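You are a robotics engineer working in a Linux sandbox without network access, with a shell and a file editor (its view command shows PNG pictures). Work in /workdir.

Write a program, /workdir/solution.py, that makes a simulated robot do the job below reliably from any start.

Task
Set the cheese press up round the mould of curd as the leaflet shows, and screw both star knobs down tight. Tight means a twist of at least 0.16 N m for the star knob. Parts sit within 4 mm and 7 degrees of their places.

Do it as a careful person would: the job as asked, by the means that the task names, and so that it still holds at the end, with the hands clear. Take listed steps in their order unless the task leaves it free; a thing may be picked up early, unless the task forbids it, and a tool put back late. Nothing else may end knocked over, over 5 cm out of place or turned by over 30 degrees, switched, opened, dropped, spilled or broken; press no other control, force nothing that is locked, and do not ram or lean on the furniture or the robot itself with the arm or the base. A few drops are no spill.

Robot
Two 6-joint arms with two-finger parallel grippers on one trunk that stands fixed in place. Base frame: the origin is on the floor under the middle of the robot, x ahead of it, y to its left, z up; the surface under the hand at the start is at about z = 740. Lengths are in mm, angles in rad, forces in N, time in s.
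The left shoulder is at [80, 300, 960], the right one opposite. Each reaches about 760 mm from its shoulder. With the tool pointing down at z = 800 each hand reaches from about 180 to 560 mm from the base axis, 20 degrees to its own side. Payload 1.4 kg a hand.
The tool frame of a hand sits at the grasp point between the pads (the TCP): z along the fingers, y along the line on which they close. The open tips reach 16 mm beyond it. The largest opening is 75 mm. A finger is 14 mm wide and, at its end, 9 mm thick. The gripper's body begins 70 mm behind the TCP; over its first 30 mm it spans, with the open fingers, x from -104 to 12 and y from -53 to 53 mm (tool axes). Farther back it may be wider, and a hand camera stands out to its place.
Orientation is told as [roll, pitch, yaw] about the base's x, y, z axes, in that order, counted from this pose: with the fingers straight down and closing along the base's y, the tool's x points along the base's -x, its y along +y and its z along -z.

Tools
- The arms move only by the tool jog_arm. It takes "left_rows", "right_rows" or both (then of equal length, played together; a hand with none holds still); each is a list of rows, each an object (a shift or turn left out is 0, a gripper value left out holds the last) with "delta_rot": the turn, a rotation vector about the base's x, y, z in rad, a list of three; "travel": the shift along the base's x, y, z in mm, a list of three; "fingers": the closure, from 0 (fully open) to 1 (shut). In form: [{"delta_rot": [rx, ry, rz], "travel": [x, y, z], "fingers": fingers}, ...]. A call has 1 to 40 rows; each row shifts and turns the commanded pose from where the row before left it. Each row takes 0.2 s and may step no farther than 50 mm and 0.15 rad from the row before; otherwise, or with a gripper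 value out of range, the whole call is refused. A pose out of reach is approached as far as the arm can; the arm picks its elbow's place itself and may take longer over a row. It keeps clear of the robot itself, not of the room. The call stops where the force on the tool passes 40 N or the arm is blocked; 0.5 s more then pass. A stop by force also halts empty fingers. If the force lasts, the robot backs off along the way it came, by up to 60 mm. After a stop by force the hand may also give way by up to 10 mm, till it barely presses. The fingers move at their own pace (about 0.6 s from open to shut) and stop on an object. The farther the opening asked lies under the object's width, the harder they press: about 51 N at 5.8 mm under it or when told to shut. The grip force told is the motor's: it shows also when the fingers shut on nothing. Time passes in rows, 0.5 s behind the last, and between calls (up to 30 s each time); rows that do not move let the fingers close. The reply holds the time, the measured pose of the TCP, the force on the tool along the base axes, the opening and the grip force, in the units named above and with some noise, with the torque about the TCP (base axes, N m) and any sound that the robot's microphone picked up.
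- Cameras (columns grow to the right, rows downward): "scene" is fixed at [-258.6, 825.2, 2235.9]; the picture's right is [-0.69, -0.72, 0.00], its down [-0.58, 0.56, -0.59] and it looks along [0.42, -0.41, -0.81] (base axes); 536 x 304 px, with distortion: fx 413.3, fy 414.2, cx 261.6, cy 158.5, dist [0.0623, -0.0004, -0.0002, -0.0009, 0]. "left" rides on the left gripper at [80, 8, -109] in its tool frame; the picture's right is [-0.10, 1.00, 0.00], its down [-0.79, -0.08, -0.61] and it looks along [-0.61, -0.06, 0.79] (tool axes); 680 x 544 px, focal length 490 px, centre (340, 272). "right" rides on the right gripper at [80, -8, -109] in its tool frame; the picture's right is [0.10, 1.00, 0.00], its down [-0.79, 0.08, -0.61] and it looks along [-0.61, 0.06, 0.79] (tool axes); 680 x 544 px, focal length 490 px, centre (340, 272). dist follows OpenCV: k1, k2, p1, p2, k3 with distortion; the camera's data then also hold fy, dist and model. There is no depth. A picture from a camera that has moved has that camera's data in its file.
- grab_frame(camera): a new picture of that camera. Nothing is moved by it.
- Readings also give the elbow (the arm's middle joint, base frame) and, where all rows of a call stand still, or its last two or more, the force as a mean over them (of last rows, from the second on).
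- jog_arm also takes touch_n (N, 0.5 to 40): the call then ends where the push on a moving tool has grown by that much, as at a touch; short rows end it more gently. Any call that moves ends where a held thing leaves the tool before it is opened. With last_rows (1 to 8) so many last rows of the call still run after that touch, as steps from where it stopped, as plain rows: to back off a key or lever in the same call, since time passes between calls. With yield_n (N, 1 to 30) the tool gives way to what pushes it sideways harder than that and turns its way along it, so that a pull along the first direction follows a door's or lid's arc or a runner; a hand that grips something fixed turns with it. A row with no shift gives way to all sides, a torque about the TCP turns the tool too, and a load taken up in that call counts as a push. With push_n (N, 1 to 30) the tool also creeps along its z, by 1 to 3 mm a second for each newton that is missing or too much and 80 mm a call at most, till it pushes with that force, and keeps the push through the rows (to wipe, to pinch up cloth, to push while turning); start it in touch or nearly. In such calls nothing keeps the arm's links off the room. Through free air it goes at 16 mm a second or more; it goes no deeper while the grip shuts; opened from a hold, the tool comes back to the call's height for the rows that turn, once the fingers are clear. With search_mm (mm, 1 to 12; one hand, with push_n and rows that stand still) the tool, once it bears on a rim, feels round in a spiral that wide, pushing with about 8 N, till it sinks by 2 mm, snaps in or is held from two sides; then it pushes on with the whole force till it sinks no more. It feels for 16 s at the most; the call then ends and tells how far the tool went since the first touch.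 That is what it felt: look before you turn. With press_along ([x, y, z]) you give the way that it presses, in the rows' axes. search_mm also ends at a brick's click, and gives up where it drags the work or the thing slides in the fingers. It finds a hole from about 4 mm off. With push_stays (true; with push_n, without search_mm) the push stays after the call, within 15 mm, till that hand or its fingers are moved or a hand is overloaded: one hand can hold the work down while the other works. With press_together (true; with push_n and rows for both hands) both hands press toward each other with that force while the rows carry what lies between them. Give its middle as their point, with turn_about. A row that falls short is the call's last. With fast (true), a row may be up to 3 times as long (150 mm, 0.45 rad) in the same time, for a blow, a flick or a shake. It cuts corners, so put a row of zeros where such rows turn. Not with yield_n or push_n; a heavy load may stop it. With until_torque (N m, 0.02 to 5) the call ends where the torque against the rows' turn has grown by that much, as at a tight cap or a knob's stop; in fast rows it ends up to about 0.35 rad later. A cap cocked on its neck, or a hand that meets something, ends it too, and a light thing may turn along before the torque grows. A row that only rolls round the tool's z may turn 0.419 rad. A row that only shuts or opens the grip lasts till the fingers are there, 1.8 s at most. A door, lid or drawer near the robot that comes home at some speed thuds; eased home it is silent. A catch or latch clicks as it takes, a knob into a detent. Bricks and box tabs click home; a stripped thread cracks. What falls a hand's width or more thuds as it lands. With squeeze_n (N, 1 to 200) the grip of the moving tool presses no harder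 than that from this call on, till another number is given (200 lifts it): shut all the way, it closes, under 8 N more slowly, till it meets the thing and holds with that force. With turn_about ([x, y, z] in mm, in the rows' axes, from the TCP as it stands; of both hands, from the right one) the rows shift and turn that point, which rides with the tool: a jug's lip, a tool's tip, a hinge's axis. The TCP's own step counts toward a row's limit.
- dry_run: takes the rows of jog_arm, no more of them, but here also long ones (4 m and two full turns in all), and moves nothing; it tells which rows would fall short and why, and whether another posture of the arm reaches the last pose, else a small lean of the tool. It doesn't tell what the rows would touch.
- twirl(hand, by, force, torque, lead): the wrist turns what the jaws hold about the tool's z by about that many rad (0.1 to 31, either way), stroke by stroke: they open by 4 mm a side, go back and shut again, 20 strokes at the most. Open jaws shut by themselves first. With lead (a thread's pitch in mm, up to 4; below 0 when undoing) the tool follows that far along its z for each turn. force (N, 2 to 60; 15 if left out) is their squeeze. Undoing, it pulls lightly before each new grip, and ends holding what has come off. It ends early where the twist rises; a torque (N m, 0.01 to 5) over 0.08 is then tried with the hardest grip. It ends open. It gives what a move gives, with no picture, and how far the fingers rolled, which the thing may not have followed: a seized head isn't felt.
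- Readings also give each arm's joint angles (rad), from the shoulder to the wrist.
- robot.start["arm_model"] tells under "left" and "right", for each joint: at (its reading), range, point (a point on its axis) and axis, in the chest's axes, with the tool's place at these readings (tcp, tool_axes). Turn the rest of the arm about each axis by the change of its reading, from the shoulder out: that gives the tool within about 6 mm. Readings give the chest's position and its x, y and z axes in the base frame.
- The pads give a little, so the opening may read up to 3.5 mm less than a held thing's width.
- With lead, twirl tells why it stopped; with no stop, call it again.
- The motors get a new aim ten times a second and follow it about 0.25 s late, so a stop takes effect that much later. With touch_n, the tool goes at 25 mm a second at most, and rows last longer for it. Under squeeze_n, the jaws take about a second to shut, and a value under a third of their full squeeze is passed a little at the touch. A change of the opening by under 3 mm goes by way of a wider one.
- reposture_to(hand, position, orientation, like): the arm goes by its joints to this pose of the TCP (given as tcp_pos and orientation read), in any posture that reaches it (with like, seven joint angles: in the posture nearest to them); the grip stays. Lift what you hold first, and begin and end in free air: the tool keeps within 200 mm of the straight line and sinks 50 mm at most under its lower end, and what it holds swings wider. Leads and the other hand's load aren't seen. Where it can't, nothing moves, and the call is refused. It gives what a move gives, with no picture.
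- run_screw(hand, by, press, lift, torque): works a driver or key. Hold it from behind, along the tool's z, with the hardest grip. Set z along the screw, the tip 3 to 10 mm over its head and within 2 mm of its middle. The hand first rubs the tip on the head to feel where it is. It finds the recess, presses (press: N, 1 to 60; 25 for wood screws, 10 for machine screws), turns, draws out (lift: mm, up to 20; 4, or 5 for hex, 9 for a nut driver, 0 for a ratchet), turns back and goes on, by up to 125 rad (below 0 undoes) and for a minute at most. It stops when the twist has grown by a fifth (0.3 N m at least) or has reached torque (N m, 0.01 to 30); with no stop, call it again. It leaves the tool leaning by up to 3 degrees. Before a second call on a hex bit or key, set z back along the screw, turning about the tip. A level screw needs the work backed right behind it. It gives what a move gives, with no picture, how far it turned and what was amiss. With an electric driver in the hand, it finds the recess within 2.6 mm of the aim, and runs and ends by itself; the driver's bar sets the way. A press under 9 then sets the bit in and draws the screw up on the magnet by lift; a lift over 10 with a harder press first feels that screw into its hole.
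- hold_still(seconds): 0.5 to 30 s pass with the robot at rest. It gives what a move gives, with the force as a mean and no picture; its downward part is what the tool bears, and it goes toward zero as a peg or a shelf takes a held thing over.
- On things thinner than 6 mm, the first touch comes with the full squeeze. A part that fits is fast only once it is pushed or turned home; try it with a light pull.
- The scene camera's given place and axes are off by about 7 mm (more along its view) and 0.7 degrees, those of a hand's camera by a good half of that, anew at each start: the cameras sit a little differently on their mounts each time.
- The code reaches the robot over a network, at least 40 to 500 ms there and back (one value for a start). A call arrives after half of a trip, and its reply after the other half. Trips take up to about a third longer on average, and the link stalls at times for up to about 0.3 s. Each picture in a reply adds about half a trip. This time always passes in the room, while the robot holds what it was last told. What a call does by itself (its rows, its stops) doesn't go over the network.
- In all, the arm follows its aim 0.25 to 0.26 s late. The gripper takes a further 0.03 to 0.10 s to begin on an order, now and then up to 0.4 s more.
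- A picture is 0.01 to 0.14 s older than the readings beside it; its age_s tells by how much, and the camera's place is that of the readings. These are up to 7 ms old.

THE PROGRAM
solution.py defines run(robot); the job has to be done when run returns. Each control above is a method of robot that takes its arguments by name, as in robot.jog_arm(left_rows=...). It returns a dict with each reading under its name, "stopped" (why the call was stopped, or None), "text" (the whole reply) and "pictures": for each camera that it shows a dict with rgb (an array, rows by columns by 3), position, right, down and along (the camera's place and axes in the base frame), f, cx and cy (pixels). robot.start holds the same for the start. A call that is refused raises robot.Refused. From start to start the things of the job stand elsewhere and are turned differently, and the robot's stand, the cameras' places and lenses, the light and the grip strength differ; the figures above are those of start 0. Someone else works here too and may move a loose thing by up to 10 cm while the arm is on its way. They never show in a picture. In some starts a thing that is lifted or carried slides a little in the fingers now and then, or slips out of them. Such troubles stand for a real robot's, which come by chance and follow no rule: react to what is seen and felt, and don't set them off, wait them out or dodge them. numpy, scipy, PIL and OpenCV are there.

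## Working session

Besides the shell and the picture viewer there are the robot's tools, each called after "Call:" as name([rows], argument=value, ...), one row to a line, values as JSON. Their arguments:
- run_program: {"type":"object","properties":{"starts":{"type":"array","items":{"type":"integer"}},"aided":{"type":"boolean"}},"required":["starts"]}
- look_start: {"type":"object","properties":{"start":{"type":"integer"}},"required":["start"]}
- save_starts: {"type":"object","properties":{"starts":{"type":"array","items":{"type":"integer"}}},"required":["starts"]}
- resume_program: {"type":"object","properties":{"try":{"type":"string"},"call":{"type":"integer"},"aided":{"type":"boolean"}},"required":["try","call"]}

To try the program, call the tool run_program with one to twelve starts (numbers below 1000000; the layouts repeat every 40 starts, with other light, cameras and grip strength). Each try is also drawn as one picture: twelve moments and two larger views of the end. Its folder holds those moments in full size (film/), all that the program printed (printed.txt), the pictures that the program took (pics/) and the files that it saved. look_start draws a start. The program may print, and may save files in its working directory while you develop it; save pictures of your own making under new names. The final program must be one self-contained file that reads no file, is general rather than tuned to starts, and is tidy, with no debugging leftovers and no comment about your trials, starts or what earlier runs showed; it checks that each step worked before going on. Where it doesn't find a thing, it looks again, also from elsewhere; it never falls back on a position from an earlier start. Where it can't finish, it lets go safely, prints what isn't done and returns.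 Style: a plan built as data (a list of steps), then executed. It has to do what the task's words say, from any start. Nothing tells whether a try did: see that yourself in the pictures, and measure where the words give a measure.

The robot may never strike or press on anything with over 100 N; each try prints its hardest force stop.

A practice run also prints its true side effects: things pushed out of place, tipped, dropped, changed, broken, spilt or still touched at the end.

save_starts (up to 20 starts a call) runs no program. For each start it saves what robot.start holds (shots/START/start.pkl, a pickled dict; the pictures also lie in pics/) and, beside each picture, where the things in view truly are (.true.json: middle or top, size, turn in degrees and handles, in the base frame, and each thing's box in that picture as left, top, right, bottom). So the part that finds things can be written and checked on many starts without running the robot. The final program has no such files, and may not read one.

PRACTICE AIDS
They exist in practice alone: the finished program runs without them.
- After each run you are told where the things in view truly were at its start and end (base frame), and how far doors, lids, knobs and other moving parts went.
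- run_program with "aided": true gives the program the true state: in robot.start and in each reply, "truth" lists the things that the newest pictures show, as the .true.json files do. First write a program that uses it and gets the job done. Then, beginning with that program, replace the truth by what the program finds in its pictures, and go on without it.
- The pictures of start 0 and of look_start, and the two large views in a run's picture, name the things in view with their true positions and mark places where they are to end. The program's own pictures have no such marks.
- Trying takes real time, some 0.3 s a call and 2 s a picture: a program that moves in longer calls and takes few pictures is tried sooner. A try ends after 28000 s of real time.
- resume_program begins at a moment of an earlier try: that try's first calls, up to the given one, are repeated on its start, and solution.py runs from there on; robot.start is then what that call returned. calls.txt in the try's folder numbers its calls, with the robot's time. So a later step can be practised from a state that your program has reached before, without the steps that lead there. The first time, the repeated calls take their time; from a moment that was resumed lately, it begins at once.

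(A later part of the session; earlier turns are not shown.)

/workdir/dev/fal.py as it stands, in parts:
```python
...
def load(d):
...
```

Call:
run_program(starts=[322,325,327,328,331,334,337,340,343,346,349,351])

```text
start 322: the program ran to its end; ended at 1070 s after 493 calls; force stops 0; side effects: none; picture: runs/043_start322/film.png
truly, at the start (base frame, mm): whey tray middle [358.0, 308.0, 751.0], turned 96.0 degrees; curd mould middle [529.0, 262.0, 779.0], turned -34.0 degrees; press follower middle [430.0, 439.0, 763.0], turned 92.0 degrees; pusher block middle [650.0, 395.0, 761.0], turned -94.0 degrees; pressure bar middle [333.0, 113.0, 749.0], turned 76.0 degrees; press spring middle [302.0, -250.0, 756.0], turned -101.0 degrees; brass collar middle [468.0, -92.0, 748.0], turned 165.0 degrees; press spring middle [341.0, -100.0, 756.0], turned 157.0 degrees; brass collar middle [438.0, -174.0, 748.0], turned 11.0 degrees; star knob middle [506.0, -273.0, 754.0], turned 19.0 degrees; star knob middle [335.0, -185.0, 754.0], turned -10.0 degrees; cream spout middle [327.0, -470.0, 757.0], turned 100.0 degrees; separator leaflet middle [597.0, -580.0, 873.0], turned -90.0 degrees; press leaflet middle [644.0, -55.0, 873.0], turned -90.0 degrees
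truly, at the end (base frame, mm): whey tray middle [453.0, 95.0, 773.0], turned 53.0 degrees; curd mould middle [454.0, 95.0, 806.0], turned 13.0 degrees; press follower middle [453.0, 95.0, 842.0], turned 51.0 degrees; pusher block middle [454.0, 94.0, 852.0], turned -133.0 degrees; pressure bar middle [453.0, 94.0, 882.0], turned 90.0 degrees; press spring middle [452.0, 8.0, 907.0], turned -72.0 degrees; brass collar middle [453.0, 182.0, 931.0], turned 128.0 degrees; press spring middle [453.0, 183.0, 907.0], turned -165.0 degrees; brass collar middle [452.0, 6.0, 931.0], turned 31.0 degrees; star knob middle [453.0, 7.0, 954.0], turned -128.0 degrees; star knob middle [453.0, 183.0, 954.0], turned -151.0 degrees; cream spout middle [327.0, -470.0, 757.0], turned 100.0 degrees; tap block middle [393.0, -605.0, 754.0], turned 90.0 degrees; separator leaflet middle [597.0, -580.0, 873.0], turned -90.0 degrees
While trying to fit the collar on the left rod: the collar slipped out of the left hand.

start 325: the program ran to its end; ended at 984 s after 464 calls; force stops 0; side effects: none; picture: runs/043_start325/film.png
truly, at the start (base frame, mm): whey tray middle [365.0, 209.0, 751.0], turned 125.0 degrees; curd mould middle [545.0, 174.0, 779.0], turned 53.0 degrees; press follower middle [614.0, 307.0, 763.0], turned 25.0 degrees; pusher block middle [497.0, 293.0, 761.0], turned 7.0 degrees; pressure bar middle [332.0, -38.0, 749.0], turned -78.0 degrees; press spring middle [416.0, -228.0, 756.0], turned 177.0 degrees; brass collar middle [335.0, -216.0, 748.0], turned -26.0 degrees; press spring middle [303.0, -277.0, 756.0], turned -74.0 degrees; brass collar middle [506.0, -206.0, 748.0], turned 64.0 degrees; star knob middle [439.0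, -293.0, 754.0], turned -118.0 degrees; star knob middle [467.0, -367.0, 754.0], turned 32.0 degrees; press leaflet middle [644.0, -151.0, 873.0], turned -90.0 degrees; cream spout middle [327.0, -570.0, 757.0], turned 100.0 degrees; linen tray middle [288.0, 652.0, 758.0], turned -90.0 degrees; tap plug middle [393.0, -705.0, 799.0], turned 90.0 degrees; tap block middle [393.0, -705.0, 754.0], turned 90.0 degrees
truly, at the end (base frame, mm): curd mould middle [453.0, -8.0, 806.0], turned 4.0 degrees; press follower middle [453.0, -7.0, 842.0], turned -16.0 degrees; pusher block middle [452.0, -6.0, 852.0], turned -35.0 degrees; pressure bar middle [453.0, -6.0, 882.0], turned -90.0 degrees; press spring middle [453.0, 83.0, 907.0], turned -164.0 degrees; brass collar middle [452.0, -93.0, 931.0], turned -16.0 degrees; press spring middle [453.0, -94.0, 907.0], turned -49.0 degrees; brass collar middle [453.0, 82.0, 931.0], turned 103.0 degrees; star knob middle [453.0, 83.0, 954.0], turned 109.0 degrees; star knob middle [453.0, -93.0, 954.0], turned -105.0 degrees; cream spout middle [327.0, -570.0, 757.0], turned 100.0 degrees; linen tray middle [288.0, 652.0, 758.0], turned -90.0 degrees; tap plug middle [393.0, -705.0, 799.0], turned 90.0 degrees; skim milk spout middle [163.0, -625.0, 757.0], turned 82.0 degrees; tap block middle [393.0, -705.0, 754.0], turned 90.0 degrees; press leaflet middle [644.0, -151.0, 873.0], turned -90.0 degrees

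start 327: the program ran to its end; ended at 1221 s after 515 calls; force stops 0; side effects: none; picture: runs/043_start327/film.png
truly, at the start (base frame, mm): whey tray middle [443.0, 111.0, 751.0], turned 113.0 degrees; curd mould middle [618.0, 105.0, 779.0], turned 16.0 degrees; press follower middle [504.0, 285.0, 763.0], turned 126.0 degrees; pusher block middle [390.0, 250.0, 761.0], turned 63.0 degrees; pressure bar middle [364.0, -162.0, 749.0], turned -80.0 degrees; press spring middle [504.0, -288.0, 756.0], turned 1.0 degrees; brass collar middle [520.0, -346.0, 748.0], turned -34.0 degrees; press spring middle [452.0, -352.0, 756.0], turned -24.0 degrees; brass collar middle [442.0, -302.0, 748.0], turned -124.0 degrees; star knob middle [453.0, -445.0, 754.0], turned 37.0 degrees; star knob middle [367.0, -351.0, 754.0], turned 39.0 degrees; linen tray middle [338.0, 552.0, 758.0], turned -90.0 degrees; press leaflet middle [694.0, -255.0, 873.0], turned -90.0 degrees; cream spout middle [377.0, -670.0, 757.0], turned 100.0 degrees
truly, at the end (base frame, mm): whey tray middle [505.0, -105.0, 773.0], turned 116.0 degrees; curd mould middle [505.0, -106.0, 806.0], turned -12.0 degrees; press follower middle [504.0, -106.0, 842.0], turned 95.0 degrees; pusher block middle [505.0, -106.0, 852.0], turned -28.0 degrees; pressure bar middle [503.0, -105.0, 882.0], turned -90.0 degrees; press spring middle [503.0, -17.0, 907.0], turned 32.0 degrees; brass collar middle [503.0, -193.0, 931.0], turned -14.0 degrees; press spring middle [502.0, -193.0, 907.0], turned 31.0 degrees; brass collar middle [503.0, -18.0, 931.0], turned -94.0 degrees; star knob middle [503.0, -193.0, 954.0], turned -111.0 degrees; star knob middle [503.0, -17.0,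 954.0], turned -148.0 degrees; linen tray middle [338.0, 552.0, 758.0], turned -90.0 degrees; cream spout middle [377.0, -670.0, 757.0], turned 100.0 degrees; press leaflet middle [694.0, -255.0, 873.0], turned -90.0 degrees

start 328: the program ran to its end; ended at 751 s after 426 calls; force stops 0; side effects: none; picture: runs/043_start328/film.png
truly, at the start (base frame, mm): whey tray middle [410.0, 224.0, 751.0], turned 59.0 degrees; curd mould middle [661.0, 197.0, 779.0], turned -5.0 degrees; press follower middle [716.0, 365.0, 763.0], turned -101.0 degrees; pusher block middle [383.0, 388.0, 761.0], turned 46.0 degrees; pressure bar middle [389.0, 10.0, 749.0], turned -85.0 degrees; brass collar middle [398.0, -199.0, 748.0], turned 74.0 degrees; press spring middle [545.0, -352.0, 756.0], turned 94.0 degrees; brass collar middle [371.0, -290.0, 748.0], turned 58.0 degrees; star knob middle [508.0, -170.0, 754.0], turned 10.0 degrees; star knob middle [472.0, -297.0, 754.0], turned 42.0 degrees; press leaflet middle [695.0, -178.0, 873.0], turned -91.0 degrees; cream spout middle [377.0, -570.0, 757.0], turned 100.0 degrees; linen tray middle [338.0, 652.0, 758.0], turned -90.0 degrees; tap plug middle [443.0, -705.0, 799.0], turned 90.0 degrees; skim milk spout middle [213.0, -625.0, 757.0], turned 82.0 degrees; tap block middle [443.0, -705.0, 754.0], turned 90.0 degrees
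truly, at the end (base frame, mm): whey tray middle [503.0, -5.0, 773.0], turned 28.0 degrees; curd mould middle [503.0, -5.0, 806.0], turned -30.0 degrees; pusher block middle [504.0, -5.0, 852.0], turned -34.0 degrees; pressure bar middle [504.0, -5.0, 882.0], turned -90.0 degrees; press spring middle [340.0, 90.0, 750.0], turned -159.0 degrees; brass collar middle [398.0, -199.0, 748.0], turned 74.0 degrees; brass collar middle [371.0, -290.0, 748.0], turned 58.0 degrees; star knob middle [508.0, -170.0, 754.0], turned 10.0 degrees; star knob middle [472.0, -297.0, 754.0], turned 42.0 degrees; cream spout middle [377.0, -570.0, 757.0], turned 100.0 degrees; linen tray middle [338.0, 652.0, 758.0], turned -90.0 degrees; skim milk spout middle [213.0, -625.0, 757.0], turned 82.0 degrees; tap plug middle [443.0, -705.0, 799.0], turned 90.0 degrees; tap block middle [443.0, -705.0, 754.0], turned 90.0 degrees
While trying to fit the spring on the right rod: the spring is not where it was.
While trying to fit the spring on the right rod: the spring is not where it was.
While trying to fit the spring on the right rod: the spring is not where it was.
While trying to fit the spring on the right rod: the spring is not where it was.
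While trying to fit the spring on the right rod: the spring is not where it was.
While trying to fit the spring on the right rod: the spring is not where it was.
While trying to fit the spring on the right rod: the spring is not where it was.
While trying to fit the spring on the right rod: the spring is not where it was.
While trying to fit the spring on the right rod: the spring is not where it was.
While trying to fit the spring on the right rod: the spring is not where it was.
While trying to fit the spring on the right rod: no spring was found.
While trying to fit the spring on the right rod: no spring was found.
Giving up: it was not possible to fit the spring on the right rod. Not done: fit the spring on the right rod; fit the collar on the left rod; fit the collar on the right rod; fit the star knob on the left rod; fit the star knob on the right rod; tighten the knob on the left rod; tighten the knob on the right rod.

start 331: the program ran to its end; ended at 1056 s after 485 calls; force stops 0; side effects: none; picture: runs/043_start331/film.png
truly, at the start (base frame, mm): whey tray middle [436.0, 133.0, 751.0], turned -5.0 degrees; curd mould middle [607.0, 48.0, 779.0], turned 170.0 degrees; press follower middle [448.0, 282.0, 763.0], turned -39.0 degrees; pusher block middle [627.0, 193.0, 761.0], turned 94.0 degrees; pressure bar middle [317.0, -95.0, 749.0], turned -82.0 degrees; press spring middle [291.0, -244.0, 756.0], turned 159.0 degrees; brass collar middle [277.0, -310.0, 748.0], turned 75.0 degrees; press spring middle [345.0, -258.0, 756.0], turned 158.0 degrees; brass collar middle [485.0, -402.0, 748.0], turned 50.0 degrees; star knob middle [379.0, -369.0, 754.0], turned 50.0 degrees; star knob middle [316.0, -461.0, 754.0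], turned -144.0 degrees; press leaflet middle [644.0, -255.0, 873.0], turned -90.0 degrees; linen tray middle [288.0, 552.0, 758.0], turned -90.0 degrees; cream spout middle [327.0, -670.0, 757.0], turned 100.0 degrees
truly, at the end (base frame, mm): whey tray middle [452.0, -105.0, 773.0], turned -11.0 degrees; curd mould middle [452.0, -106.0, 806.0], turned 131.0 degrees; press follower middle [452.0, -105.0, 842.0], turned -70.0 degrees; pressure bar middle [454.0, -105.0, 882.0], turned -90.0 degrees; press spring middle [453.0, -16.0, 907.0], turned -171.0 degrees; brass collar middle [453.0, -16.0, 931.0], turned -160.0 degrees; press spring middle [453.0, -193.0, 907.0], turned 177.0 degrees; brass collar middle [453.0, -193.0, 931.0], turned 70.0 degrees; star knob middle [453.0, -17.0, 954.0], turned -87.0 degrees; star knob middle [453.0, -193.0, 954.0], turned 119.0 degrees; linen tray middle [288.0, 552.0, 758.0], turned -90.0 degrees; press leaflet middle [644.0, -255.0, 873.0], turned -90.0 degrees; cream spout middle [327.0, -670.0, 757.0], turned 100.0 degrees
While trying to fit the collar on the left rod: the collar is not where it was.

start 334: the program ran to its end; ended at 1068 s after 466 calls; force stops 0; side effects: none; picture: runs/043_start334/film.png
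truly, at the start (base frame, mm): whey tray middle [349.0, 113.0, 751.0], turned -35.0 degrees; curd mould middle [629.0, 234.0, 779.0], turned 99.0 degrees; press follower middle [384.0, 292.0, 763.0], turned -69.0 degrees; pressure bar middle [309.0, -99.0, 749.0], turned -90.0 degrees; press spring middle [310.0, -408.0, 756.0], turned 14.0 degrees; brass collar middle [352.0, -298.0, 748.0], turned 82.0 degrees; press spring middle [372.0, -97.0, 756.0], turned -90.0 degrees; brass collar middle [294.0, -337.0, 748.0], turned -71.0 degrees; star knob middle [403.0, -361.0, 754.0], turned -31.0 degrees; star knob middle [477.0, -228.0, 754.0], turned -27.0 degrees; press leaflet middle [644.0, -205.0, 873.0], turned -90.0 degrees; linen tray middle [288.0, 602.0, 758.0], turned -90.0 degrees; cream spout middle [327.0, -620.0, 757.0], turned 100.0 degrees
truly, at the end (base frame, mm): whey tray middle [453.0, -56.0, 773.0], turned -23.0 degrees; curd mould middle [454.0, -55.0, 806.0], turned 62.0 degrees; press follower middle [454.0, -55.0, 842.0], turned -99.0 degrees; pusher block middle [455.0, -56.0, 852.0], turned -54.0 degrees; pressure bar middle [453.0, -55.0, 882.0], turned -90.0 degrees; press spring middle [453.0, -144.0, 907.0], turned 63.0 degrees; brass collar middle [453.0, 33.0, 931.0], turned 111.0 degrees; press spring middle [453.0, 31.0, 907.0], turned -50.0 degrees; brass collar middle [453.0, -144.0, 931.0], turned -1.0 degrees; star knob middle [453.0, -143.0, 954.0], turned -165.0 degrees; star knob middle [453.0, 33.0, 954.0], turned 113.0 degrees; linen tray middle [288.0, 602.0, 758.0], turned -90.0 degrees; cream spout middle [327.0, -620.0, 757.0], turned 100.0 degrees; press leaflet middle [644.0, -205.0, 873.0], turned -90.0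 degrees; tap plug middle [393.0, -755.0, 799.0], turned 90.0 degrees; skim milk spout middle [163.0, -675.0, 757.0], turned 82.0 degrees

start 337: the program ran to its end; ended at 1004 s after 457 calls; force stops 0; side effects: none; picture: runs/043_start337/film.png
truly, at the start (base frame, mm): whey tray middle [346.0, 228.0, 751.0], turned -88.0 degrees; curd mould middle [508.0, 314.0, 779.0], turned -157.0 degrees; press follower middle [635.0, 360.0, 763.0], turned 142.0 degrees; pusher block middle [355.0, 404.0, 761.0], turned 41.0 degrees; pressure bar middle [309.0, 32.0, 749.0], turned -95.0 degrees; press spring middle [309.0, -180.0, 756.0], turned -12.0 degrees; brass collar middle [368.0, -249.0, 748.0], turned -36.0 degrees; press spring middle [463.0, -232.0, 756.0], turned -160.0 degrees; brass collar middle [335.0, -109.0, 748.0], turned -5.0 degrees; star knob middle [473.0, -135.0, 754.0], turned 70.0 degrees; star knob middle [383.0, -171.0, 754.0], turned -144.0 degrees; cream spout middle [327.0, -520.0, 757.0], turned 100.0 degrees; press leaflet middle [642.0, -142.0, 873.0], turned -90.0 degrees; tap plug middle [393.0, -655.0, 799.0], turned 90.0 degrees; tap block middle [393.0, -655.0, 754.0], turned 90.0 degrees; separator leaflet middle [597.0, -630.0, 873.0], turned -90.0 degrees
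truly, at the end (base frame, mm): whey tray middle [453.0, 44.0, 773.0], turned -132.0 degrees; curd mould middle [453.0, 44.0, 806.0], turned 135.0 degrees; pusher block middle [453.0, 44.0, 852.0], turned -9.0 degrees; pressure bar middle [454.0, 44.0, 882.0], turned -90.0 degrees; press spring middle [452.0, 132.0, 907.0], turned 33.0 degrees; brass collar middle [454.0, -43.0, 931.0], turned -15.0 degrees; brass collar middle [453.0, 133.0, 931.0], turned 26.0 degrees; star knob middle [453.0, 133.0, 954.0], turned -60.0 degrees; star knob middle [453.0, -43.0, 954.0], turned 82.0 degrees; cream spout middle [327.0, -520.0, 757.0], turned 100.0 degrees; tap plug middle [393.0, -655.0, 799.0], turned 90.0 degrees; skim milk spout middle [163.0, -575.0, 757.0], turned 82.0 degrees; tap block middle [393.0, -655.0, 754.0], turned 90.0 degrees; separator leaflet middle [597.0, -630.0, 873.0], turned -90.0 degrees; linen tray middle [288.0, 702.0, 758.0], turned -90.0 degrees; press leaflet middle [642.0, -142.0, 873.0], turned -90.0 degrees

start 340: the program ran to its end; ended at 1111 s after 482 calls; force stops 0; side effects: none; picture: runs/043_start340/film.png
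truly, at the start (base frame, mm): whey tray middle [368.0, 286.0, 751.0], turned 93.0 degrees; curd mould middle [540.0, 241.0, 779.0], turned 30.0 degrees; press follower middle [555.0, 372.0, 763.0], turned 128.0 degrees; pusher block middle [403.0, 415.0, 761.0], turned -132.0 degrees; pressure bar middle [346.0, 82.0, 749.0], turned -90.0 degrees; press spring middle [411.0, -131.0, 756.0], turned 157.0 degrees; brass collar middle [417.0, -61.0, 748.0], turned -167.0 degrees; press spring middle [398.0, 83.0, 756.0], turned 130.0 degrees; brass collar middle [424.0, -178.0, 748.0], turned -9.0 degrees; star knob middle [341.0, -201.0, 754.0], turned 74.0 degrees; star knob middle [485.0, -290.0, 754.0], turned -3.0 degrees; cream spout middle [377.0, -520.0, 757.0], turned 100.0 degrees; press leaflet middle [680.0, -105.0, 873.0], turned -94.0 degrees; skim milk spout middle [213.0, -575.0, 757.0], turned 82.0 degrees; tap block middle [443.0, -655.0, 754.0], turned 90.0 degrees; separator leaflet middle [647.0, -630.0, 873.0], turned -90.0 degrees
truly, at the end (base frame, mm): whey tray middle [503.0, 46.0, 773.0], turned 23.0 degrees; curd mould middle [504.0, 45.0, 806.0], turned 76.0 degrees; press follower middle [503.0, 44.0, 842.0], turned 88.0 degrees; pusher block middle [503.0, 44.0, 852.0], turned 178.0 degrees; pressure bar middle [503.0, 45.0, 882.0], turned -90.0 degrees; press spring middle [503.0, -42.0, 907.0], turned 173.0 degrees; brass collar middle [504.0, 133.0, 931.0], turned -147.0 degrees; press spring middle [502.0, 134.0, 907.0], turned 124.0 degrees; brass collar middle [503.0, -43.0, 931.0], turned 0.0 degrees; star knob middle [503.0, 133.0, 954.0], turned -49.0 degrees; star knob middle [503.0, -43.0, 954.0], turned -149.0 degrees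; cream spout middle [377.0, -520.0, 757.0], turned 100.0 degrees; skim milk spout middle [213.0, -575.0, 757.0], turned 82.0 degrees; tap block middle [443.0, -655.0, 754.0], turned 90.0 degrees; linen tray middle [338.0, 702.0, 758.0], turned -90.0 degrees; separator leaflet middle [647.0, -630.0, 873.0], turned -90.0 degrees
While trying to fit the star knob on the left rod: the star knob is not where it was.

start 343: the program ran to its end; ended at 1333 s after 609 calls; force stops 0; side effects: none; picture: runs/043_start343/film.png
truly, at the start (base frame, mm): whey tray middle [308.0, 260.0, 751.0], turned 90.0 degrees; curd mould middle [465.0, 254.0, 779.0], turned 118.0 degrees; press follower middle [590.0, 278.0, 763.0], turned -70.0 degrees; pusher block middle [342.0, 384.0, 761.0], turned 39.0 degrees; pressure bar middle [276.0, 68.0, 749.0], turned -92.0 degrees; brass collar middle [335.0, -283.0, 748.0], turned -14.0 degrees; brass collar middle [432.0, -244.0, 748.0], turned 17.0 degrees; star knob middle [383.0, -157.0, 754.0], turned 112.0 degrees; star knob middle [403.0, -318.0, 754.0], turned -81.0 degrees; press leaflet middle [595.0, -124.0, 873.0], turned -88.0 degrees; separator leaflet middle [547.0, -630.0, 873.0], turned -90.0 degrees
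truly, at the end (base frame, mm): whey tray middle [403.0, 45.0, 773.0], turned 78.0 degrees; curd mould middle [403.0, 44.0, 806.0], turned 73.0 degrees; pusher block middle [403.0, 45.0, 852.0], turned -11.0 degrees; pressure bar middle [404.0, 45.0, 882.0], turned -90.0 degrees; press spring middle [404.0, 133.0, 907.0], turned 69.0 degrees; brass collar middle [403.0, -42.0, 931.0], turned 17.0 degrees; press spring middle [402.0, -42.0, 907.0], turned 147.0 degrees; brass collar middle [403.0, 134.0, 931.0], turned 68.0 degrees; star knob middle [403.0, 133.0, 954.0], turned -53.0 degrees; star knob middle [403.0, -43.0, 954.0], turned 150.0 degrees; separator leaflet middle [547.0, -630.0, 873.0], turned -90.0 degrees; press leaflet middle [595.0, -124.0, 873.0], turned -88.0 degrees; linen tray middle [238.0, 702.0, 758.0], turned -90.0 degrees
While trying to fit the mould: the mould is not where it was.
While trying to fit the mould: the mould is not where it was.
While trying to fit the spring on the left rod: the spring does not go in.

start 346: the program ran to its end; ended at 1017 s after 464 calls; force stops 0; side effects: none; picture: runs/043_start346/film.png
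truly, at the start (base frame, mm): whey tray middle [438.0, 239.0, 751.0], turned 95.0 degrees; curd mould middle [586.0, 253.0, 779.0], turned -8.0 degrees; press follower middle [690.0, 374.0, 763.0], turned 82.0 degrees; pusher block middle [553.0, 389.0, 761.0], turned -59.0 degrees; pressure bar middle [388.0, 31.0, 749.0], turned -82.0 degrees; press spring middle [499.0, -190.0, 756.0], turned 4.0 degrees; brass collar middle [544.0, -143.0, 748.0], turned -120.0 degrees; press spring middle [458.0, -108.0, 756.0], turned 177.0 degrees; brass collar middle [350.0, -299.0, 748.0], turned -5.0 degrees; star knob middle [519.0, -322.0, 754.0], turned 10.0 degrees; star knob middle [393.0, -202.0, 754.0], turned 138.0 degrees; cream spout middle [377.0, -520.0, 757.0], turned 100.0 degrees; press leaflet middle [699.0, -136.0, 873.0], turned -89.0 degrees; skim milk spout middle [213.0, -575.0, 757.0], turned 82.0 degrees; tap block middle [443.0, -655.0, 754.0], turned 90.0 degrees; separator leaflet middle [647.0, -630.0, 873.0], turned -90.0 degrees
truly, at the end (base frame, mm): whey tray middle [503.0, 45.0, 773.0], turned 165.0 degrees; curd mould middle [504.0, 44.0, 806.0], turned 39.0 degrees; press follower middle [504.0, 45.0, 842.0], turned 21.0 degrees; pusher block middle [504.0, 44.0, 852.0], turned -99.0 degrees; pressure bar middle [503.0, 45.0, 882.0], turned -90.0 degrees; press spring middle [503.0, -44.0, 907.0], turned 20.0 degrees; brass collar middle [503.0, 132.0, 931.0], turned -121.0 degrees; press spring middle [502.0, 133.0, 907.0], turned 142.0 degrees; brass collar middle [503.0, -43.0, 931.0], turned 65.0 degrees; star knob middle [503.0, -43.0, 954.0], turned -133.0 degrees; star knob middle [503.0, 133.0, 954.0], turned -7.0 degrees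; cream spout middle [377.0, -520.0, 757.0], turned 100.0 degrees; skim milk spout middle [213.0, -575.0, 757.0], turned 82.0 degrees; tap block middle [443.0, -655.0, 754.0], turned 90.0 degrees; linen tray middle [338.0, 702.0, 758.0], turned -90.0 degrees; separator leaflet middle [647.0, -630.0, 873.0], turned -90.0 degrees

start 349: the program ran to its end; ended at 1010 s after 508 calls; force stops 0; side effects: none; picture: runs/043_start349/film.png
truly, at the start (base frame, mm): whey tray middle [437.0, 284.0, 751.0], turned -91.0 degrees; curd mould middle [634.0, 268.0, 779.0], turned 149.0 degrees; press follower middle [625.0, 420.0, 763.0], turned 133.0 degrees; pusher block middle [459.0, 415.0, 761.0], turned 70.0 degrees; pressure bar middle [379.0, 67.0, 749.0], turned 69.0 degrees; press spring middle [411.0, -97.0, 756.0], turned 136.0 degrees; brass collar middle [356.0, -123.0, 748.0], turned -30.0 degrees; press spring middle [538.0, -195.0, 756.0], turned 95.0 degrees; brass collar middle [406.0, -251.0, 748.0], turned -103.0 degrees; star knob middle [429.0, -182.0, 754.0], turned 69.0 degrees; star knob middle [489.0, -252.0, 754.0], turned 134.0 degrees; cream spout middle [377.0, -520.0, 757.0], turned 100.0 degrees; tap plug middle [443.0, -655.0, 799.0], turned 90.0 degrees; press leaflet middle [688.0, -79.0, 873.0], turned -90.0 degrees; skim milk spout middle [213.0, -575.0, 757.0], turned 82.0 degrees; tap block middle [443.0, -655.0, 754.0], turned 90.0 degrees
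truly, at the end (base frame, mm): whey tray middle [502.0, 45.0, 773.0], turned -126.0 degrees; curd mould middle [504.0, 46.0, 806.0], turned -166.0 degrees; press follower middle [503.0, 45.0, 842.0], turned 93.0 degrees; pusher block middle [502.0, 46.0, 852.0], turned 20.0 degrees; pressure bar middle [504.0, 45.0, 882.0], turned 90.0 degrees; press spring middle [502.0, 133.0, 907.0], turned -155.0 degrees; brass collar middle [504.0, 133.0, 931.0], turned -3.0 degrees; press spring middle [502.0, -43.0, 907.0], turned 110.0 degrees; brass collar middle [502.0, -43.0, 931.0], turned -79.0 degrees; star knob middle [503.0, 133.0, 954.0], turned -81.0 degrees; star knob middle [503.0, -43.0, 954.0], turned -14.0 degrees; cream spout middle [377.0, -520.0, 757.0], turned 100.0 degrees; skim milk spout middle [213.0, -575.0, 757.0], turned 82.0 degrees; tap block middle [443.0, -655.0, 754.0], turned 90.0 degrees; linen tray middle [338.0, 702.0, 758.0], turned -90.0 degrees; separator leaflet middle [647.0, -630.0, 873.0], turned -90.0 degrees
While trying to fit the whey tray: the whey tray is not where it was.

start 351: the program ran to its end; ended at 1189 s after 606 calls; force stops 0; side effects: none; picture: runs/043_start351/film.png
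truly, at the start (base frame, mm): whey tray middle [465.0, 231.0, 751.0], turned -178.0 degrees; curd mould middle [731.0, 163.0, 779.0], turned -62.0 degrees; press follower middle [701.0, 325.0, 763.0], turned 56.0 degrees; pusher block middle [519.0, 358.0, 761.0], turned -54.0 degrees; pressure bar middle [434.0, 42.0, 749.0], turned -83.0 degrees; press spring middle [475.0, -382.0, 756.0], turned -83.0 degrees; brass collar middle [483.0, -322.0, 748.0], turned 167.0 degrees; press spring middle [403.0, -198.0, 756.0], turned 88.0 degrees; brass collar middle [489.0, -238.0, 748.0], turned -102.0 degrees; star knob middle [564.0, -168.0, 754.0], turned 29.0 degrees; star knob middle [409.0, -302.0, 754.0], turned -98.0 degrees; cream spout middle [427.0, -570.0, 757.0], turned 100.0 degrees; press leaflet middle [730.0, -160.0, 873.0], turned -94.0 degrees; linen tray middle [388.0, 652.0, 758.0], turned -90.0 degrees; skim milk spout middle [263.0, -625.0, 757.0], turned 82.0 degrees; tap plug middle [493.0, -705.0, 799.0], turned 90.0 degrees
truly, at the end (base frame, mm): whey tray middle [552.0, -6.0, 773.0], turned 127.0 degrees; curd mould middle [553.0, -6.0, 806.0], turned -42.0 degrees; press follower middle [553.0, -7.0, 842.0], turned 16.0 degrees; pusher block middle [553.0, -8.0, 852.0], turned -94.0 degrees; pressure bar middle [554.0, -5.0, 882.0], turned -90.0 degrees; press spring middle [554.0, -93.0, 907.0], turned -48.0 degrees; brass collar middle [553.0, -94.0, 931.0], turned -174.0 degrees; press spring middle [552.0, 84.0, 907.0], turned 125.0 degrees; brass collar middle [553.0, 82.0, 931.0], turned -72.0 degrees; star knob middle [553.0, 83.0, 954.0], turned 163.0 degrees; star knob middle [553.0, -93.0, 954.0], turned 99.0 degrees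; cream spout middle [427.0, -570.0, 757.0], turned 100.0 degrees; linen tray middle [388.0, 652.0, 758.0], turned -90.0 degrees; skim milk spout middle [263.0, -625.0, 757.0], turned 82.0 degrees
While trying to fit the star knob on the left rod: the star knob is not where it was.
```

```bash
cd /workdir; ls runs/043_start328 runs/043_start328/pics | head -150 | tr '\n' ' '; echo; head -c 1500 runs/043_start328/calls.txt; cat runs/043_start328/printed.txt | head -20
```

```text
runs/043_start328: calls.txt film film.png pics printed.txt solution.py  runs/043_start328/pics: 000_left.json 000_left.png 000_right.json 000_right.png 000_scene.json 000_scene.png 006_left.json 006_left.png 009_left.json 009_left.png 011_left.json 011_left.png 014_left.json 014_left.png 016_left.json 016_left.png 020_right.json 020_right.png 023_right.json 023_right.png 025_right.json 025_right.png 028_right.json 028_right.png 030_right.json 030_right.png 033_right.json 033_right.png 036_right.json 036_right.png 038_right.json 038_right.png 041_right.json 041_right.png 044_right.json 044_right.png 048_left.json 048_left.png 050_left.json 050_left.png 053_left.json 053_left.png 055_left.json 055_left.png 058_left.json 058_left.png 060_left.json 060_left.png 065_right.json 065_right.png 068_right.json 068_right.png 073_right.json 073_right.png 077_right.json 077_right.png 079_right.json 079_right.png 081_right.json 081_right.png 085_right.json 085_right.png 095_right.json 095_right.png 099_left.json 099_left.png 102_left.json 102_left.png 104_left.json 104_left.png 112_left.json 112_left.png 116_left.json 116_left.png 118_left.json 118_left.png 129_left.json 129_left.png 133_left.json 133_left.png 136_left.json 136_left.png 138_left.json 138_left.png 144_left.json 144_left.png 147_left.json 147_left.png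 151_left.json 151_left.png 157_left.json 157_left.png 163_left.json 163_left.png 166_left.json 166_left.png 168_left.json 168_left.png 171_left.json 171_left.png 176_left.json 176_left.png 178_left.json 178_left.png 182_left.json 182_left.png 188_left.json 188_left.png 197_left.json 197_left.png 200_left.json 200_left.png 204_left.json 204_left.png 206_left.json 206_left.png 211_left.json 211_left.png 213_left.json 213_left.png 223_left.json 223_left.png 225_left.json 225_left.png 231_left.json 231_left.png 234_left.json 234_left.png 238_left.json 238_left.png 246_left.json 246_left.png 251_left.json 251_left.png 254_left.json 254_left.png 259_right.json 259_right.png 262_right.json 262_right.png 264_right.json 
1 2.8 s jog_arm
2 4.4 s jog_arm
3 5.8 s jog_arm
4 7.7 s jog_arm
5 7.8 s grab_frame
6 11.6 s jog_arm
7 11.6 s grab_frame
8 15.9 s jog_arm
9 15.9 s grab_frame
10 19.1 s jog_arm
11 19.2 s grab_frame
12 22.3 s jog_arm
13 22.4 s grab_frame
14 25.9 s jog_arm
15 28.3 s jog_arm
16 28.4 s grab_frame
17 32.6 s jog_arm
18 32.7 s grab_frame
19 36.6 s jog_arm
20 36.7 s grab_frame
21 40.2 s jog_arm
22 40.2 s grab_frame
23 43.4 s jog_arm
24 43.4 s grab_frame
25 68.9 s jog_arm
26 68.9 s grab_frame
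27 75.4 s jog_arm
28 75.4 s grab_frame
29 78.1 s jog_arm
30 78.1 s grab_frame
31 80.8 s jog_arm
32 80.8 s grab_frame
33 86.9 s jog_arm
34 87.0 s grab_frame
35 91.6 s jog_arm
36 93.6 s jog_arm
37 93.7 s grab_frame
38 97.7 s jog_arm
39 97.8 s grab_frame
40 100.2 s jog_arm
41 100.2 s grab_frame
42 102.3 s jog_arm
43 102.3 s grab_frame
44 105.7 s jog_arm
45 105.8 s grab_frame
46 108.7 s jog_arm
47 108.7 s grab_frame
48 114.9 s jog_arm
49 119.1 s jog_arm
50 120.4 s jog_arm
51 120.5 s grab_frame
52 123.2 s jog_arm
53 123.3 s grab_frame
54 124.8 s jog_arm
55 125.9 s jog_arm
56 127.3 s jog_arm
57 128.7 s jog_arm
58 128.8 s grab_frame
59 134.1 s jog_arm
60 135.2 s jog_arm
61 135.3 s grab_frame
62 137.5 s jog_arm
63 137.5 s grab_frame
64 139.6 s jog_arm
65 139.7 s grab_frame
66 142.1 s jog_arm
67 143.1 s jog_arm
68 143.1 s grab_frame
69 144.9 s jog_arm
70 146.0 s jog_arm
71 147.2 s jog_arm
72 148.4 s jog_arm
73 149.5 s jog_arm
74 150.7 s jog_arm
75 152.1 s jog_arm
76 153.8 s jog_arm
77 153.9 s grab_frame
78 While trying to fit the spring on the right rod: the spring is not where it was.
While trying to fit the spring on the right rod: the spring is not where it was.
While trying to fit the spring on the right rod: the spring is not where it was.
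While trying to fit the spring on the right rod: the spring is not where it was.
While trying to fit the spring on the right rod: the spring is not where it was.
While trying to fit the spring on the right rod: the spring is not where it was.
While trying to fit the spring on the right rod: the spring is not where it was.
While trying to fit the spring on the right rod: the spring is not where it was.
While trying to fit the spring on the right rod: the spring is not where it was.
While trying to fit the spring on the right rod: the spring is not where it was.
While trying to fit the spring on the right rod: no spring was found.
While trying to fit the spring on the right rod: no spring was found.
Giving up: it was not possible to fit the spring on the right rod. Not done: fit the spring on the right rod; fit the collar on the left rod; fit the collar on the right rod; fit the star knob on the left rod; fit the star knob on the right rod; tighten the knob on the left rod; tighten the knob on the right rod.
```

View /workdir/runs/043_start328/film.png

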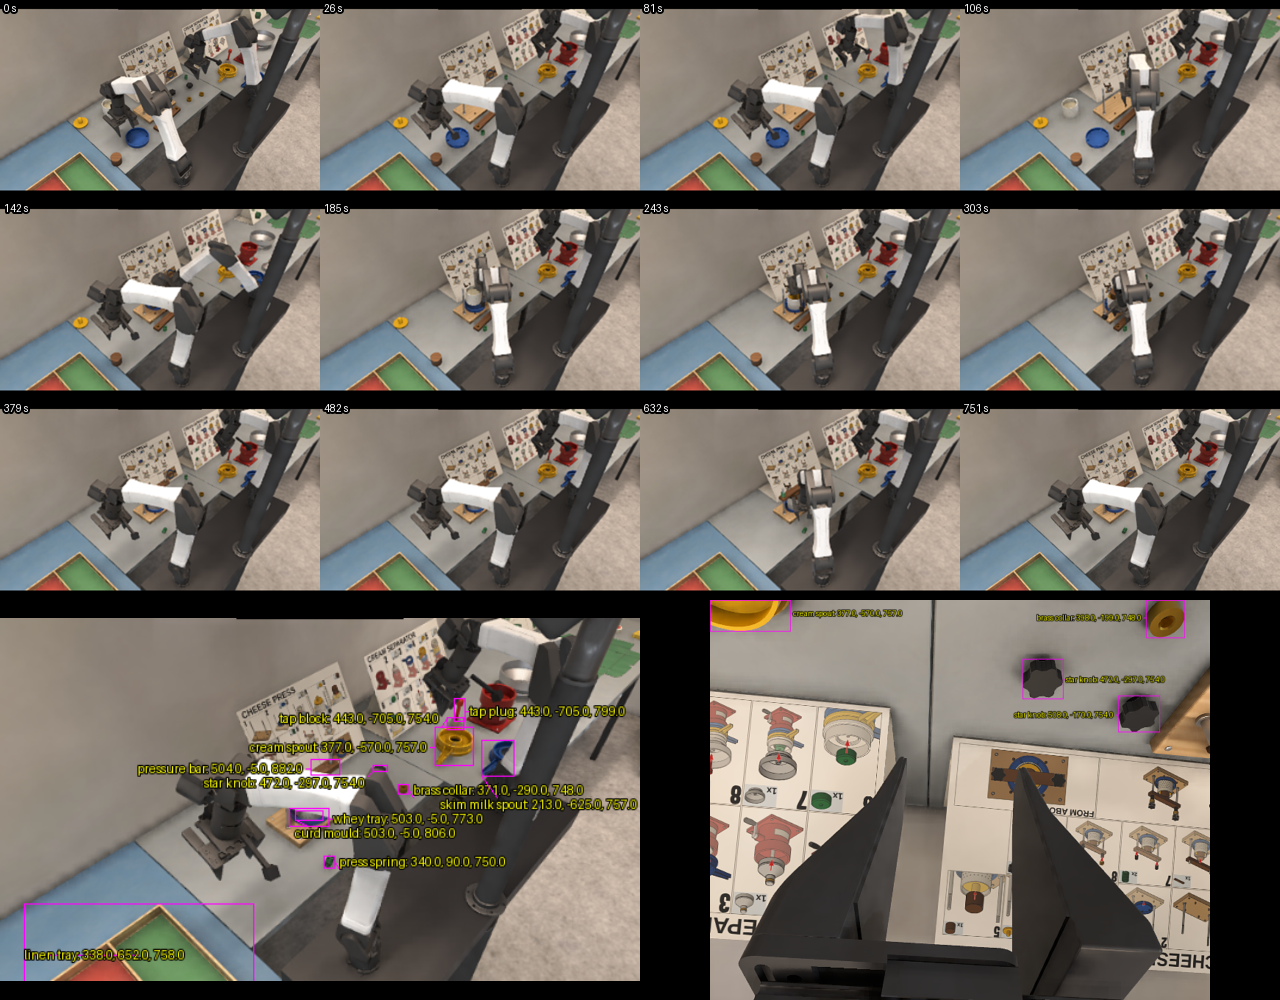

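```bash
cd /workdir && cat > dev/where.py <<'EOF'
import sys,glob,json,numpy as np,cv2
d=sys.argv[1];p=np.array(eval(sys.argv[2]),float);R=float(sys.argv[3]) if len(sys.argv)>3 else 70;T=[]
for f in sorted(glob.glob(d+'/pics/*.json'),key=lambda f:int(f.split('/')[-1].split('_')[0])):
    if 'scene' in f: continue
    j=json.load(open(f));j=j.get('camera',j) if isinstance(j.get('camera'),dict) else j
    v=p-j['position'];z=v@j['along']
    if z<60 or z>450: continue
    u=np.array([v@j['right'],v@j['down']])/z*j['f']+[j['cx'],j['cy']]
    if not(0<u[0]<680 and 0<u[1]<544): continue
    r=R/z*j['f'];s=100/r;img=cv2.imread(f[:-4]+'png')
    t=cv2.warpAffine(img,np.array([[s,0,100-s*u[0]],[0,s,100-s*u[1]]]),(200,200))[::-1,::-1].copy()
    t=(255*(t/255.)**.75).astype(np.uint8)
    cv2.putText(t,f.split('/')[-1][:-5],(2,14),0,.5,(0,0,255),1);T.append(t)
T=T[:48];T+=[0*T[0]]*(-len(T)%8)
cv2.imwrite('/tmp/where.png',np.vstack([np.hstack(T[i:i+8]) for i in range(0,len(T),8)]))
EOF
python dev/where.py runs/043_start328 "(345,70,750)"; python - <<'EOF'
import json,glob
T={}
for f in glob.glob('/workdir/shots/8/**/*.true.json',recursive=True):
    d=json.load(open(f));d=d if isinstance(d,list) else d.get('things',d)
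    for t in d: T[(t['name'],tuple(t['centre']))]=t['yaw']
for k,v in T.items(): print(k,v)
EOF
ls -d runs/*_start{8,48,88,128,168,208,248,288} 2>/dev/null
```

```text
('whey tray', (410.0, 224.0, 751.0)) 59.0
('curd mould', (661.0, 197.0, 779.0)) -5.0
('press follower', (716.0, 365.0, 763.0)) -101.0
('pusher block', (383.0, 388.0, 761.0)) 46.0
('pressure bar', (389.0, 10.0, 749.0)) -85.0
('press spring', (335.0, 110.0, 756.0)) -94.0
('brass collar', (398.0, -199.0, 748.0)) 74.0
('press spring', (545.0, -352.0, 756.0)) 94.0
('brass collar', (371.0, -290.0, 748.0)) 58.0
('star knob', (508.0, -170.0, 754.0)) 10.0
('star knob', (472.0, -297.0, 754.0)) 42.0
('press leaflet', (695.0, -178.0, 873.0)) -91.0
('cream spout', (377.0, -570.0, 757.0)) 100.0
('linen tray', (338.0, 652.0, 758.0)) -90.0
('tap plug', (443.0, -705.0, 799.0)) 90.0
('skim milk spout', (213.0, -625.0, 757.0)) 82.0
runs/024_start128
```

View /tmp/where.png

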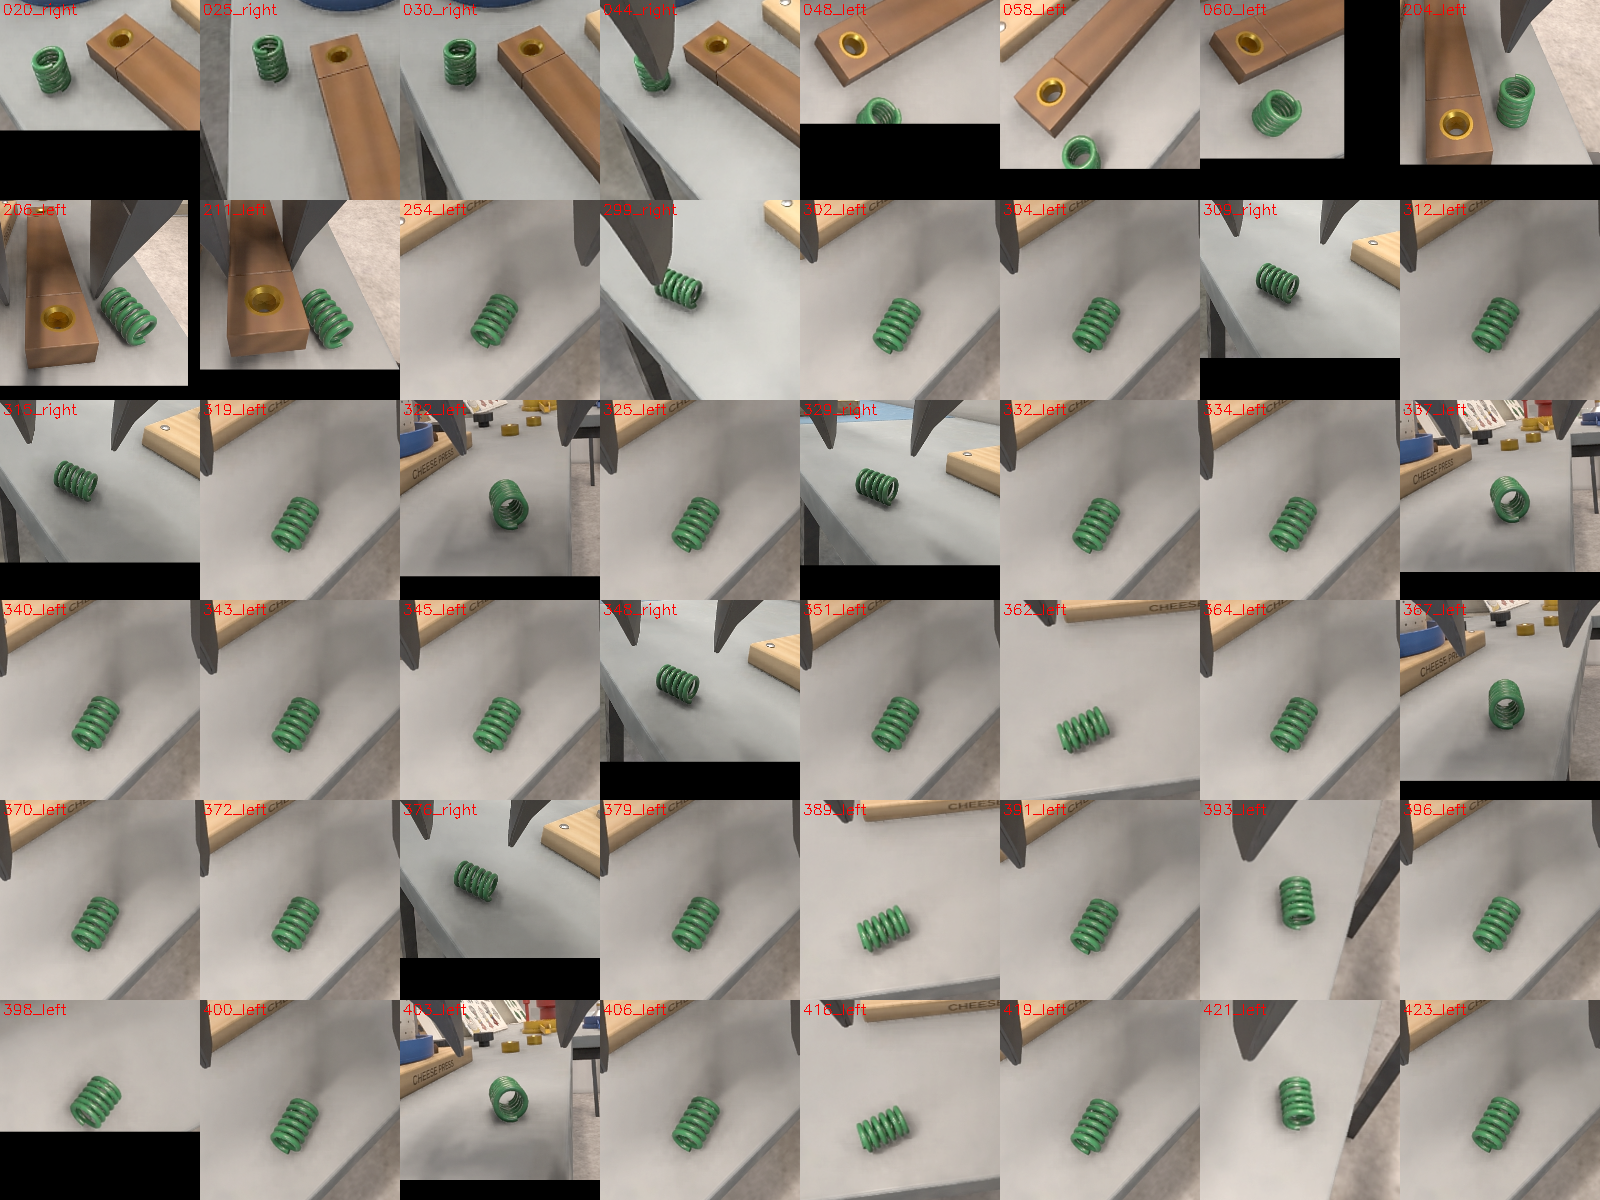

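```bash
cd /workdir && export OMP_NUM_THREADS=1 && cat runs/043_start328/pics/204_left.json; echo; cat src/f_find.py; sed -n 1,60p src/d_vision.py
```

```text
{"position": [372.1, 186.3, 891.8], "right": [0.9986, 0.0526, 0.0009], "down": [0.029, -0.5661, 0.8239], "along": [0.0438, -0.8228, -0.5668], "f": 489.8, "cx": 340.0, "cy": 272.0, "age_s": 0.026}


# ---------------------------------------------------------------- finding parts

GRID = 3.0
TABLE_GRID = np.stack(np.meshgrid(np.arange(150, 880, GRID), np.arange(-640, 640, GRID), TABLE), -1)[:, :, 0]


def colour_spots(views, part, others, level=0.0):
    """Rough poses of patches with the part's colour and size at a level over the table, the likeliest first."""
    length, width, height = part.patch
    grid = TABLE_GRID + UP * level
    coloured = np.mean([sample(in_colour(view.hsv, part.colour) * view.free, view.project(grid + UP * height))
                        for view in views], axis=0)
    reach = GRID * np.ceil((length + 24) / GRID)
    around = np.stack(np.meshgrid(*[np.arange(-reach, reach + 1, GRID)] * 2, 0.0), -1)[:, :, 0]
    yaws, scores = np.arange(0, 180, 4 if length > width else 180) * DEG, []
    for yaw in yaws:
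        if length > width:
            beyond = (np.abs(around @ yawed(yaw))[..., :2] - [length, width]).max(-1)
        else:
            beyond = np.linalg.norm(around, axis=-1) - width
        inside, rim = beyond < 0, (beyond > 4) & (beyond < 14 + height / 4)
        kernel = (inside / inside.sum() - 0.9 * rim / rim.sum()).astype(np.float32)
        scores.append(cv2.filter2D(coloured, -1, kernel, borderType=cv2.BORDER_CONSTANT))
    score, spots = np.max(scores, axis=0), []
    for _ in range(10):
        cell = np.unravel_index(score.argmax(), score.shape)
        if score[cell] < 0.3:
            break
        spot = Pose(grid[cell], yawed(yaws[np.argmax([s[cell] for s in scores])]))
        score[np.linalg.norm(grid - spot.p, axis=-1) < length + 12] = 0
        if not all(any(body.hides(view.camera.p, spot.p[None] + UP * height)[0] for body in others) for view in views):
            spots.append(spot)
    return spots


def colour_fill(coloured, view, body, others):
    """How much more of the coloured pixels there are within a body's outline than just outside."""
    def filled(pixels):
        return cv2.fillConvexPoly(np.zeros_like(coloured), cv2.convexHull(pixels.round().astype(np.int32)), 1)

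    whole = filled(view.project(body.pose.world(body.shape.edges(body.pose.local(view.camera.p))[:, :3])))
    pixels, free = view.outline(body, others)[1], view.free.astype(np.uint8)
    if len(pixels) < 6:
        return 0.0
    inside, outside = filled(pixels), cv2.dilate(whole, np.ones((15, 15))) - cv2.dilate(whole, np.ones((5, 5)))
    return cv2.mean(coloured, inside & free)[0] - cv2.mean(coloured, outside & free)[0]


def share_in_sight(view, body, others):
    """How much of a body's outline is neither hidden by other things nor outside the picture."""
    points = body.pose.world(body.shape.edges(body.pose.local(view.camera.p))[:, :3])
    return view.shows(points[~body.hides(view.camera.p, points)], others).mean()


def all_ways_round(part, pose):
    """A pose, and those of the same part turned about its axis."""
    count = {SPRING: 8, TRAY: 4, KNOB: 4}.get(part, 1)
    return [spun(pose, part.period * k / count) for k in range(count)]


def resting_spread(part, doubt, slant=0.003):
    yaw = {BAR: 0.006 * doubt, SPRING: 0.1}.get(part, 0.1 * part.period)
    return [doubt, doubt, min(1 + doubt / 3, 2.5), slant, slant, yaw]


def match_part(view, part, guesses, spread, others, frame=None):
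    """The best match for a part within spread of the guessed poses; None if the picture does not show it there.

    A part in the grip comes with the frame about which it can swing. The fingers feel that it is there, so a
    clear outline will do without its colour.
    """
    colour, coloured = part is not MOULD and part.colour, in_colour(view.hsv, part.colour)
    fills = [(colour_fill(coloured, view, Body(part.shape, match.pose), others) if colour else 0.45, match)
             for match in fit_widely(view, part.shape, guesses, spread, others, frame, colour)]
    fill, best = max(fills, key=lambda entry: entry[1].merit + 0.4 * entry[0])
    enough = np.clip(1 - fill, 0.45, 0.65 if frame else 1)
    return best if best.score > enough and best.samples > 15 else None


def match_fallen(views, part, others, dropped_at, rests):
    """The best match for a part that fell and may lie aslant on other things; None if the views do not show it.

    rests tells whether the part could rest at a pose.
    """
    def fitted(pose):
        return fit(views, Body(part.shape, pose), [8, 8, 8, 0.1, 0.1, 0.1], others)

    def best_of(matches):
        return sorted(matches, key=lambda match: 0.3 * (not rests(match.pose)) - match.score)[:3]

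    spots = [spot for level in np.arange(0, dropped_at[2] - TABLE + 6, 6)
             for spot in colour_spots(views, part, others, level)[:3]
             if np.linalg.norm((spot.p - dropped_at) * LEVEL) < 150]
    matches = best_of(fitted(pose) for spot in spots for pose in all_ways_round(part, spot)[::2])
    chance, spread = np.random.default_rng(0), [4, 4, 4, 0.1, 0.1, resting_spread(part, 4)[5]]
    for size in (1, 1, 0.7, 0.4):
        nudges = [Pose(nudge[:3], turn(nudge[3:])) for nudge in chance.normal(size=(8, 6)) * size * spread]
        matches = best_of(matches + [fitted(match.pose @ nudge) for match in matches for nudge in nudges])
    return next((match for match in matches if match.score > 0.55 and rests(match.pose)), None)


# ---------------------------------------------------------------- pictures

EDGE_CONTRAST = 2.0
OPPONENT_COLOURS = np.array([[33, 34, 33], [110, -110, 0], [55, 55, -110]], np.float32)


def sample(image, pixels):
    pixels = np.asarray(pixels, np.float32)
    if pixels.ndim == 2:
        return sample(image, pixels[:, None])[:, 0]
    return cv2.remap(image, pixels[..., 0], pixels[..., 1], cv2.INTER_LINEAR)


def table_grey(rgb):
    """The colour of the bare table in a picture that shows much of it."""
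    colours = rgb[::4, ::4].reshape(-1, 3) + 4.0
    colours = colours[(colours.mean(1) > 70) & (colours.mean(1) < 235)]
    tints, tint = np.log(colours[:, [0, 2]] / colours[:, [1]]), np.array([0.03, -0.04])
    for spread in (0.15, 0.1, 0.06):
        near = np.linalg.norm(tints - tint, axis=1) < spread
        tint = np.median(tints[near], axis=0)
    return np.median(colours[near, 1]) * np.exp([tint[0], 0, tint[1]])


def with_red_restored(balanced, rgb):
    """Where the red is burnt out, warm colours look too yellow; gives them back their share of it."""
    red, green, blue = balanced.transpose(2, 0, 1)
    return np.dstack([np.where(rgb[..., 0] > 249, np.maximum(red, blue + 1.7 * (green - blue)), red), green, blue])


def in_colour(hsv, colour):
    return cv2.inRange(hsv, *zip(*np.array(colour, float))) // 255


class View:
    """A hand camera's picture, with the readings that place it."""

    def __init__(self, picture, model, joints, opening, grey):
        self.model, self.joints, self.opening = model, joints, opening
        self.focal, self.centre = picture["f"], np.array([picture["cx"], picture["cy"]]) - 0.5
        balanced = (picture["rgb"] / grey).astype(np.float32)
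        self.hsv = cv2.cvtColor(cv2.blur(with_red_restored(balanced, picture["rgb"]), (3, 3)), cv2.COLOR_RGB2HSV)
        self.tones = cv2.transform(np.sqrt(cv2.GaussianBlur(balanced, (0, 0), 0.7) + 0.05), OPPONENT_COLOURS)
        self.place()

    def place(self, margin=4):
        """Takes the camera's pose from the arm's model and masks the gripper."""
        self.tool = self.model.true_tool(self.joints)
        self.camera = self.tool @ self.model.mount
        covered = np.zeros(self.hsv.shape[:2], np.uint8)
        for piece in gripper_pieces(self.model.side, self.opening):
            hull = cv2.convexHull(self.project(self.tool.world(piece)).round().astype(np.int32))
            cv2.fillConvexPoly(covered, hull, 1)
        covered[-30:] = 1
        self.free = 1 - cv2.dilate(covered, np.ones((2 * margin + 1,) * 2, np.uint8)).astype(np.float32)
        self.in_front = []

    def unmasked(self):
```

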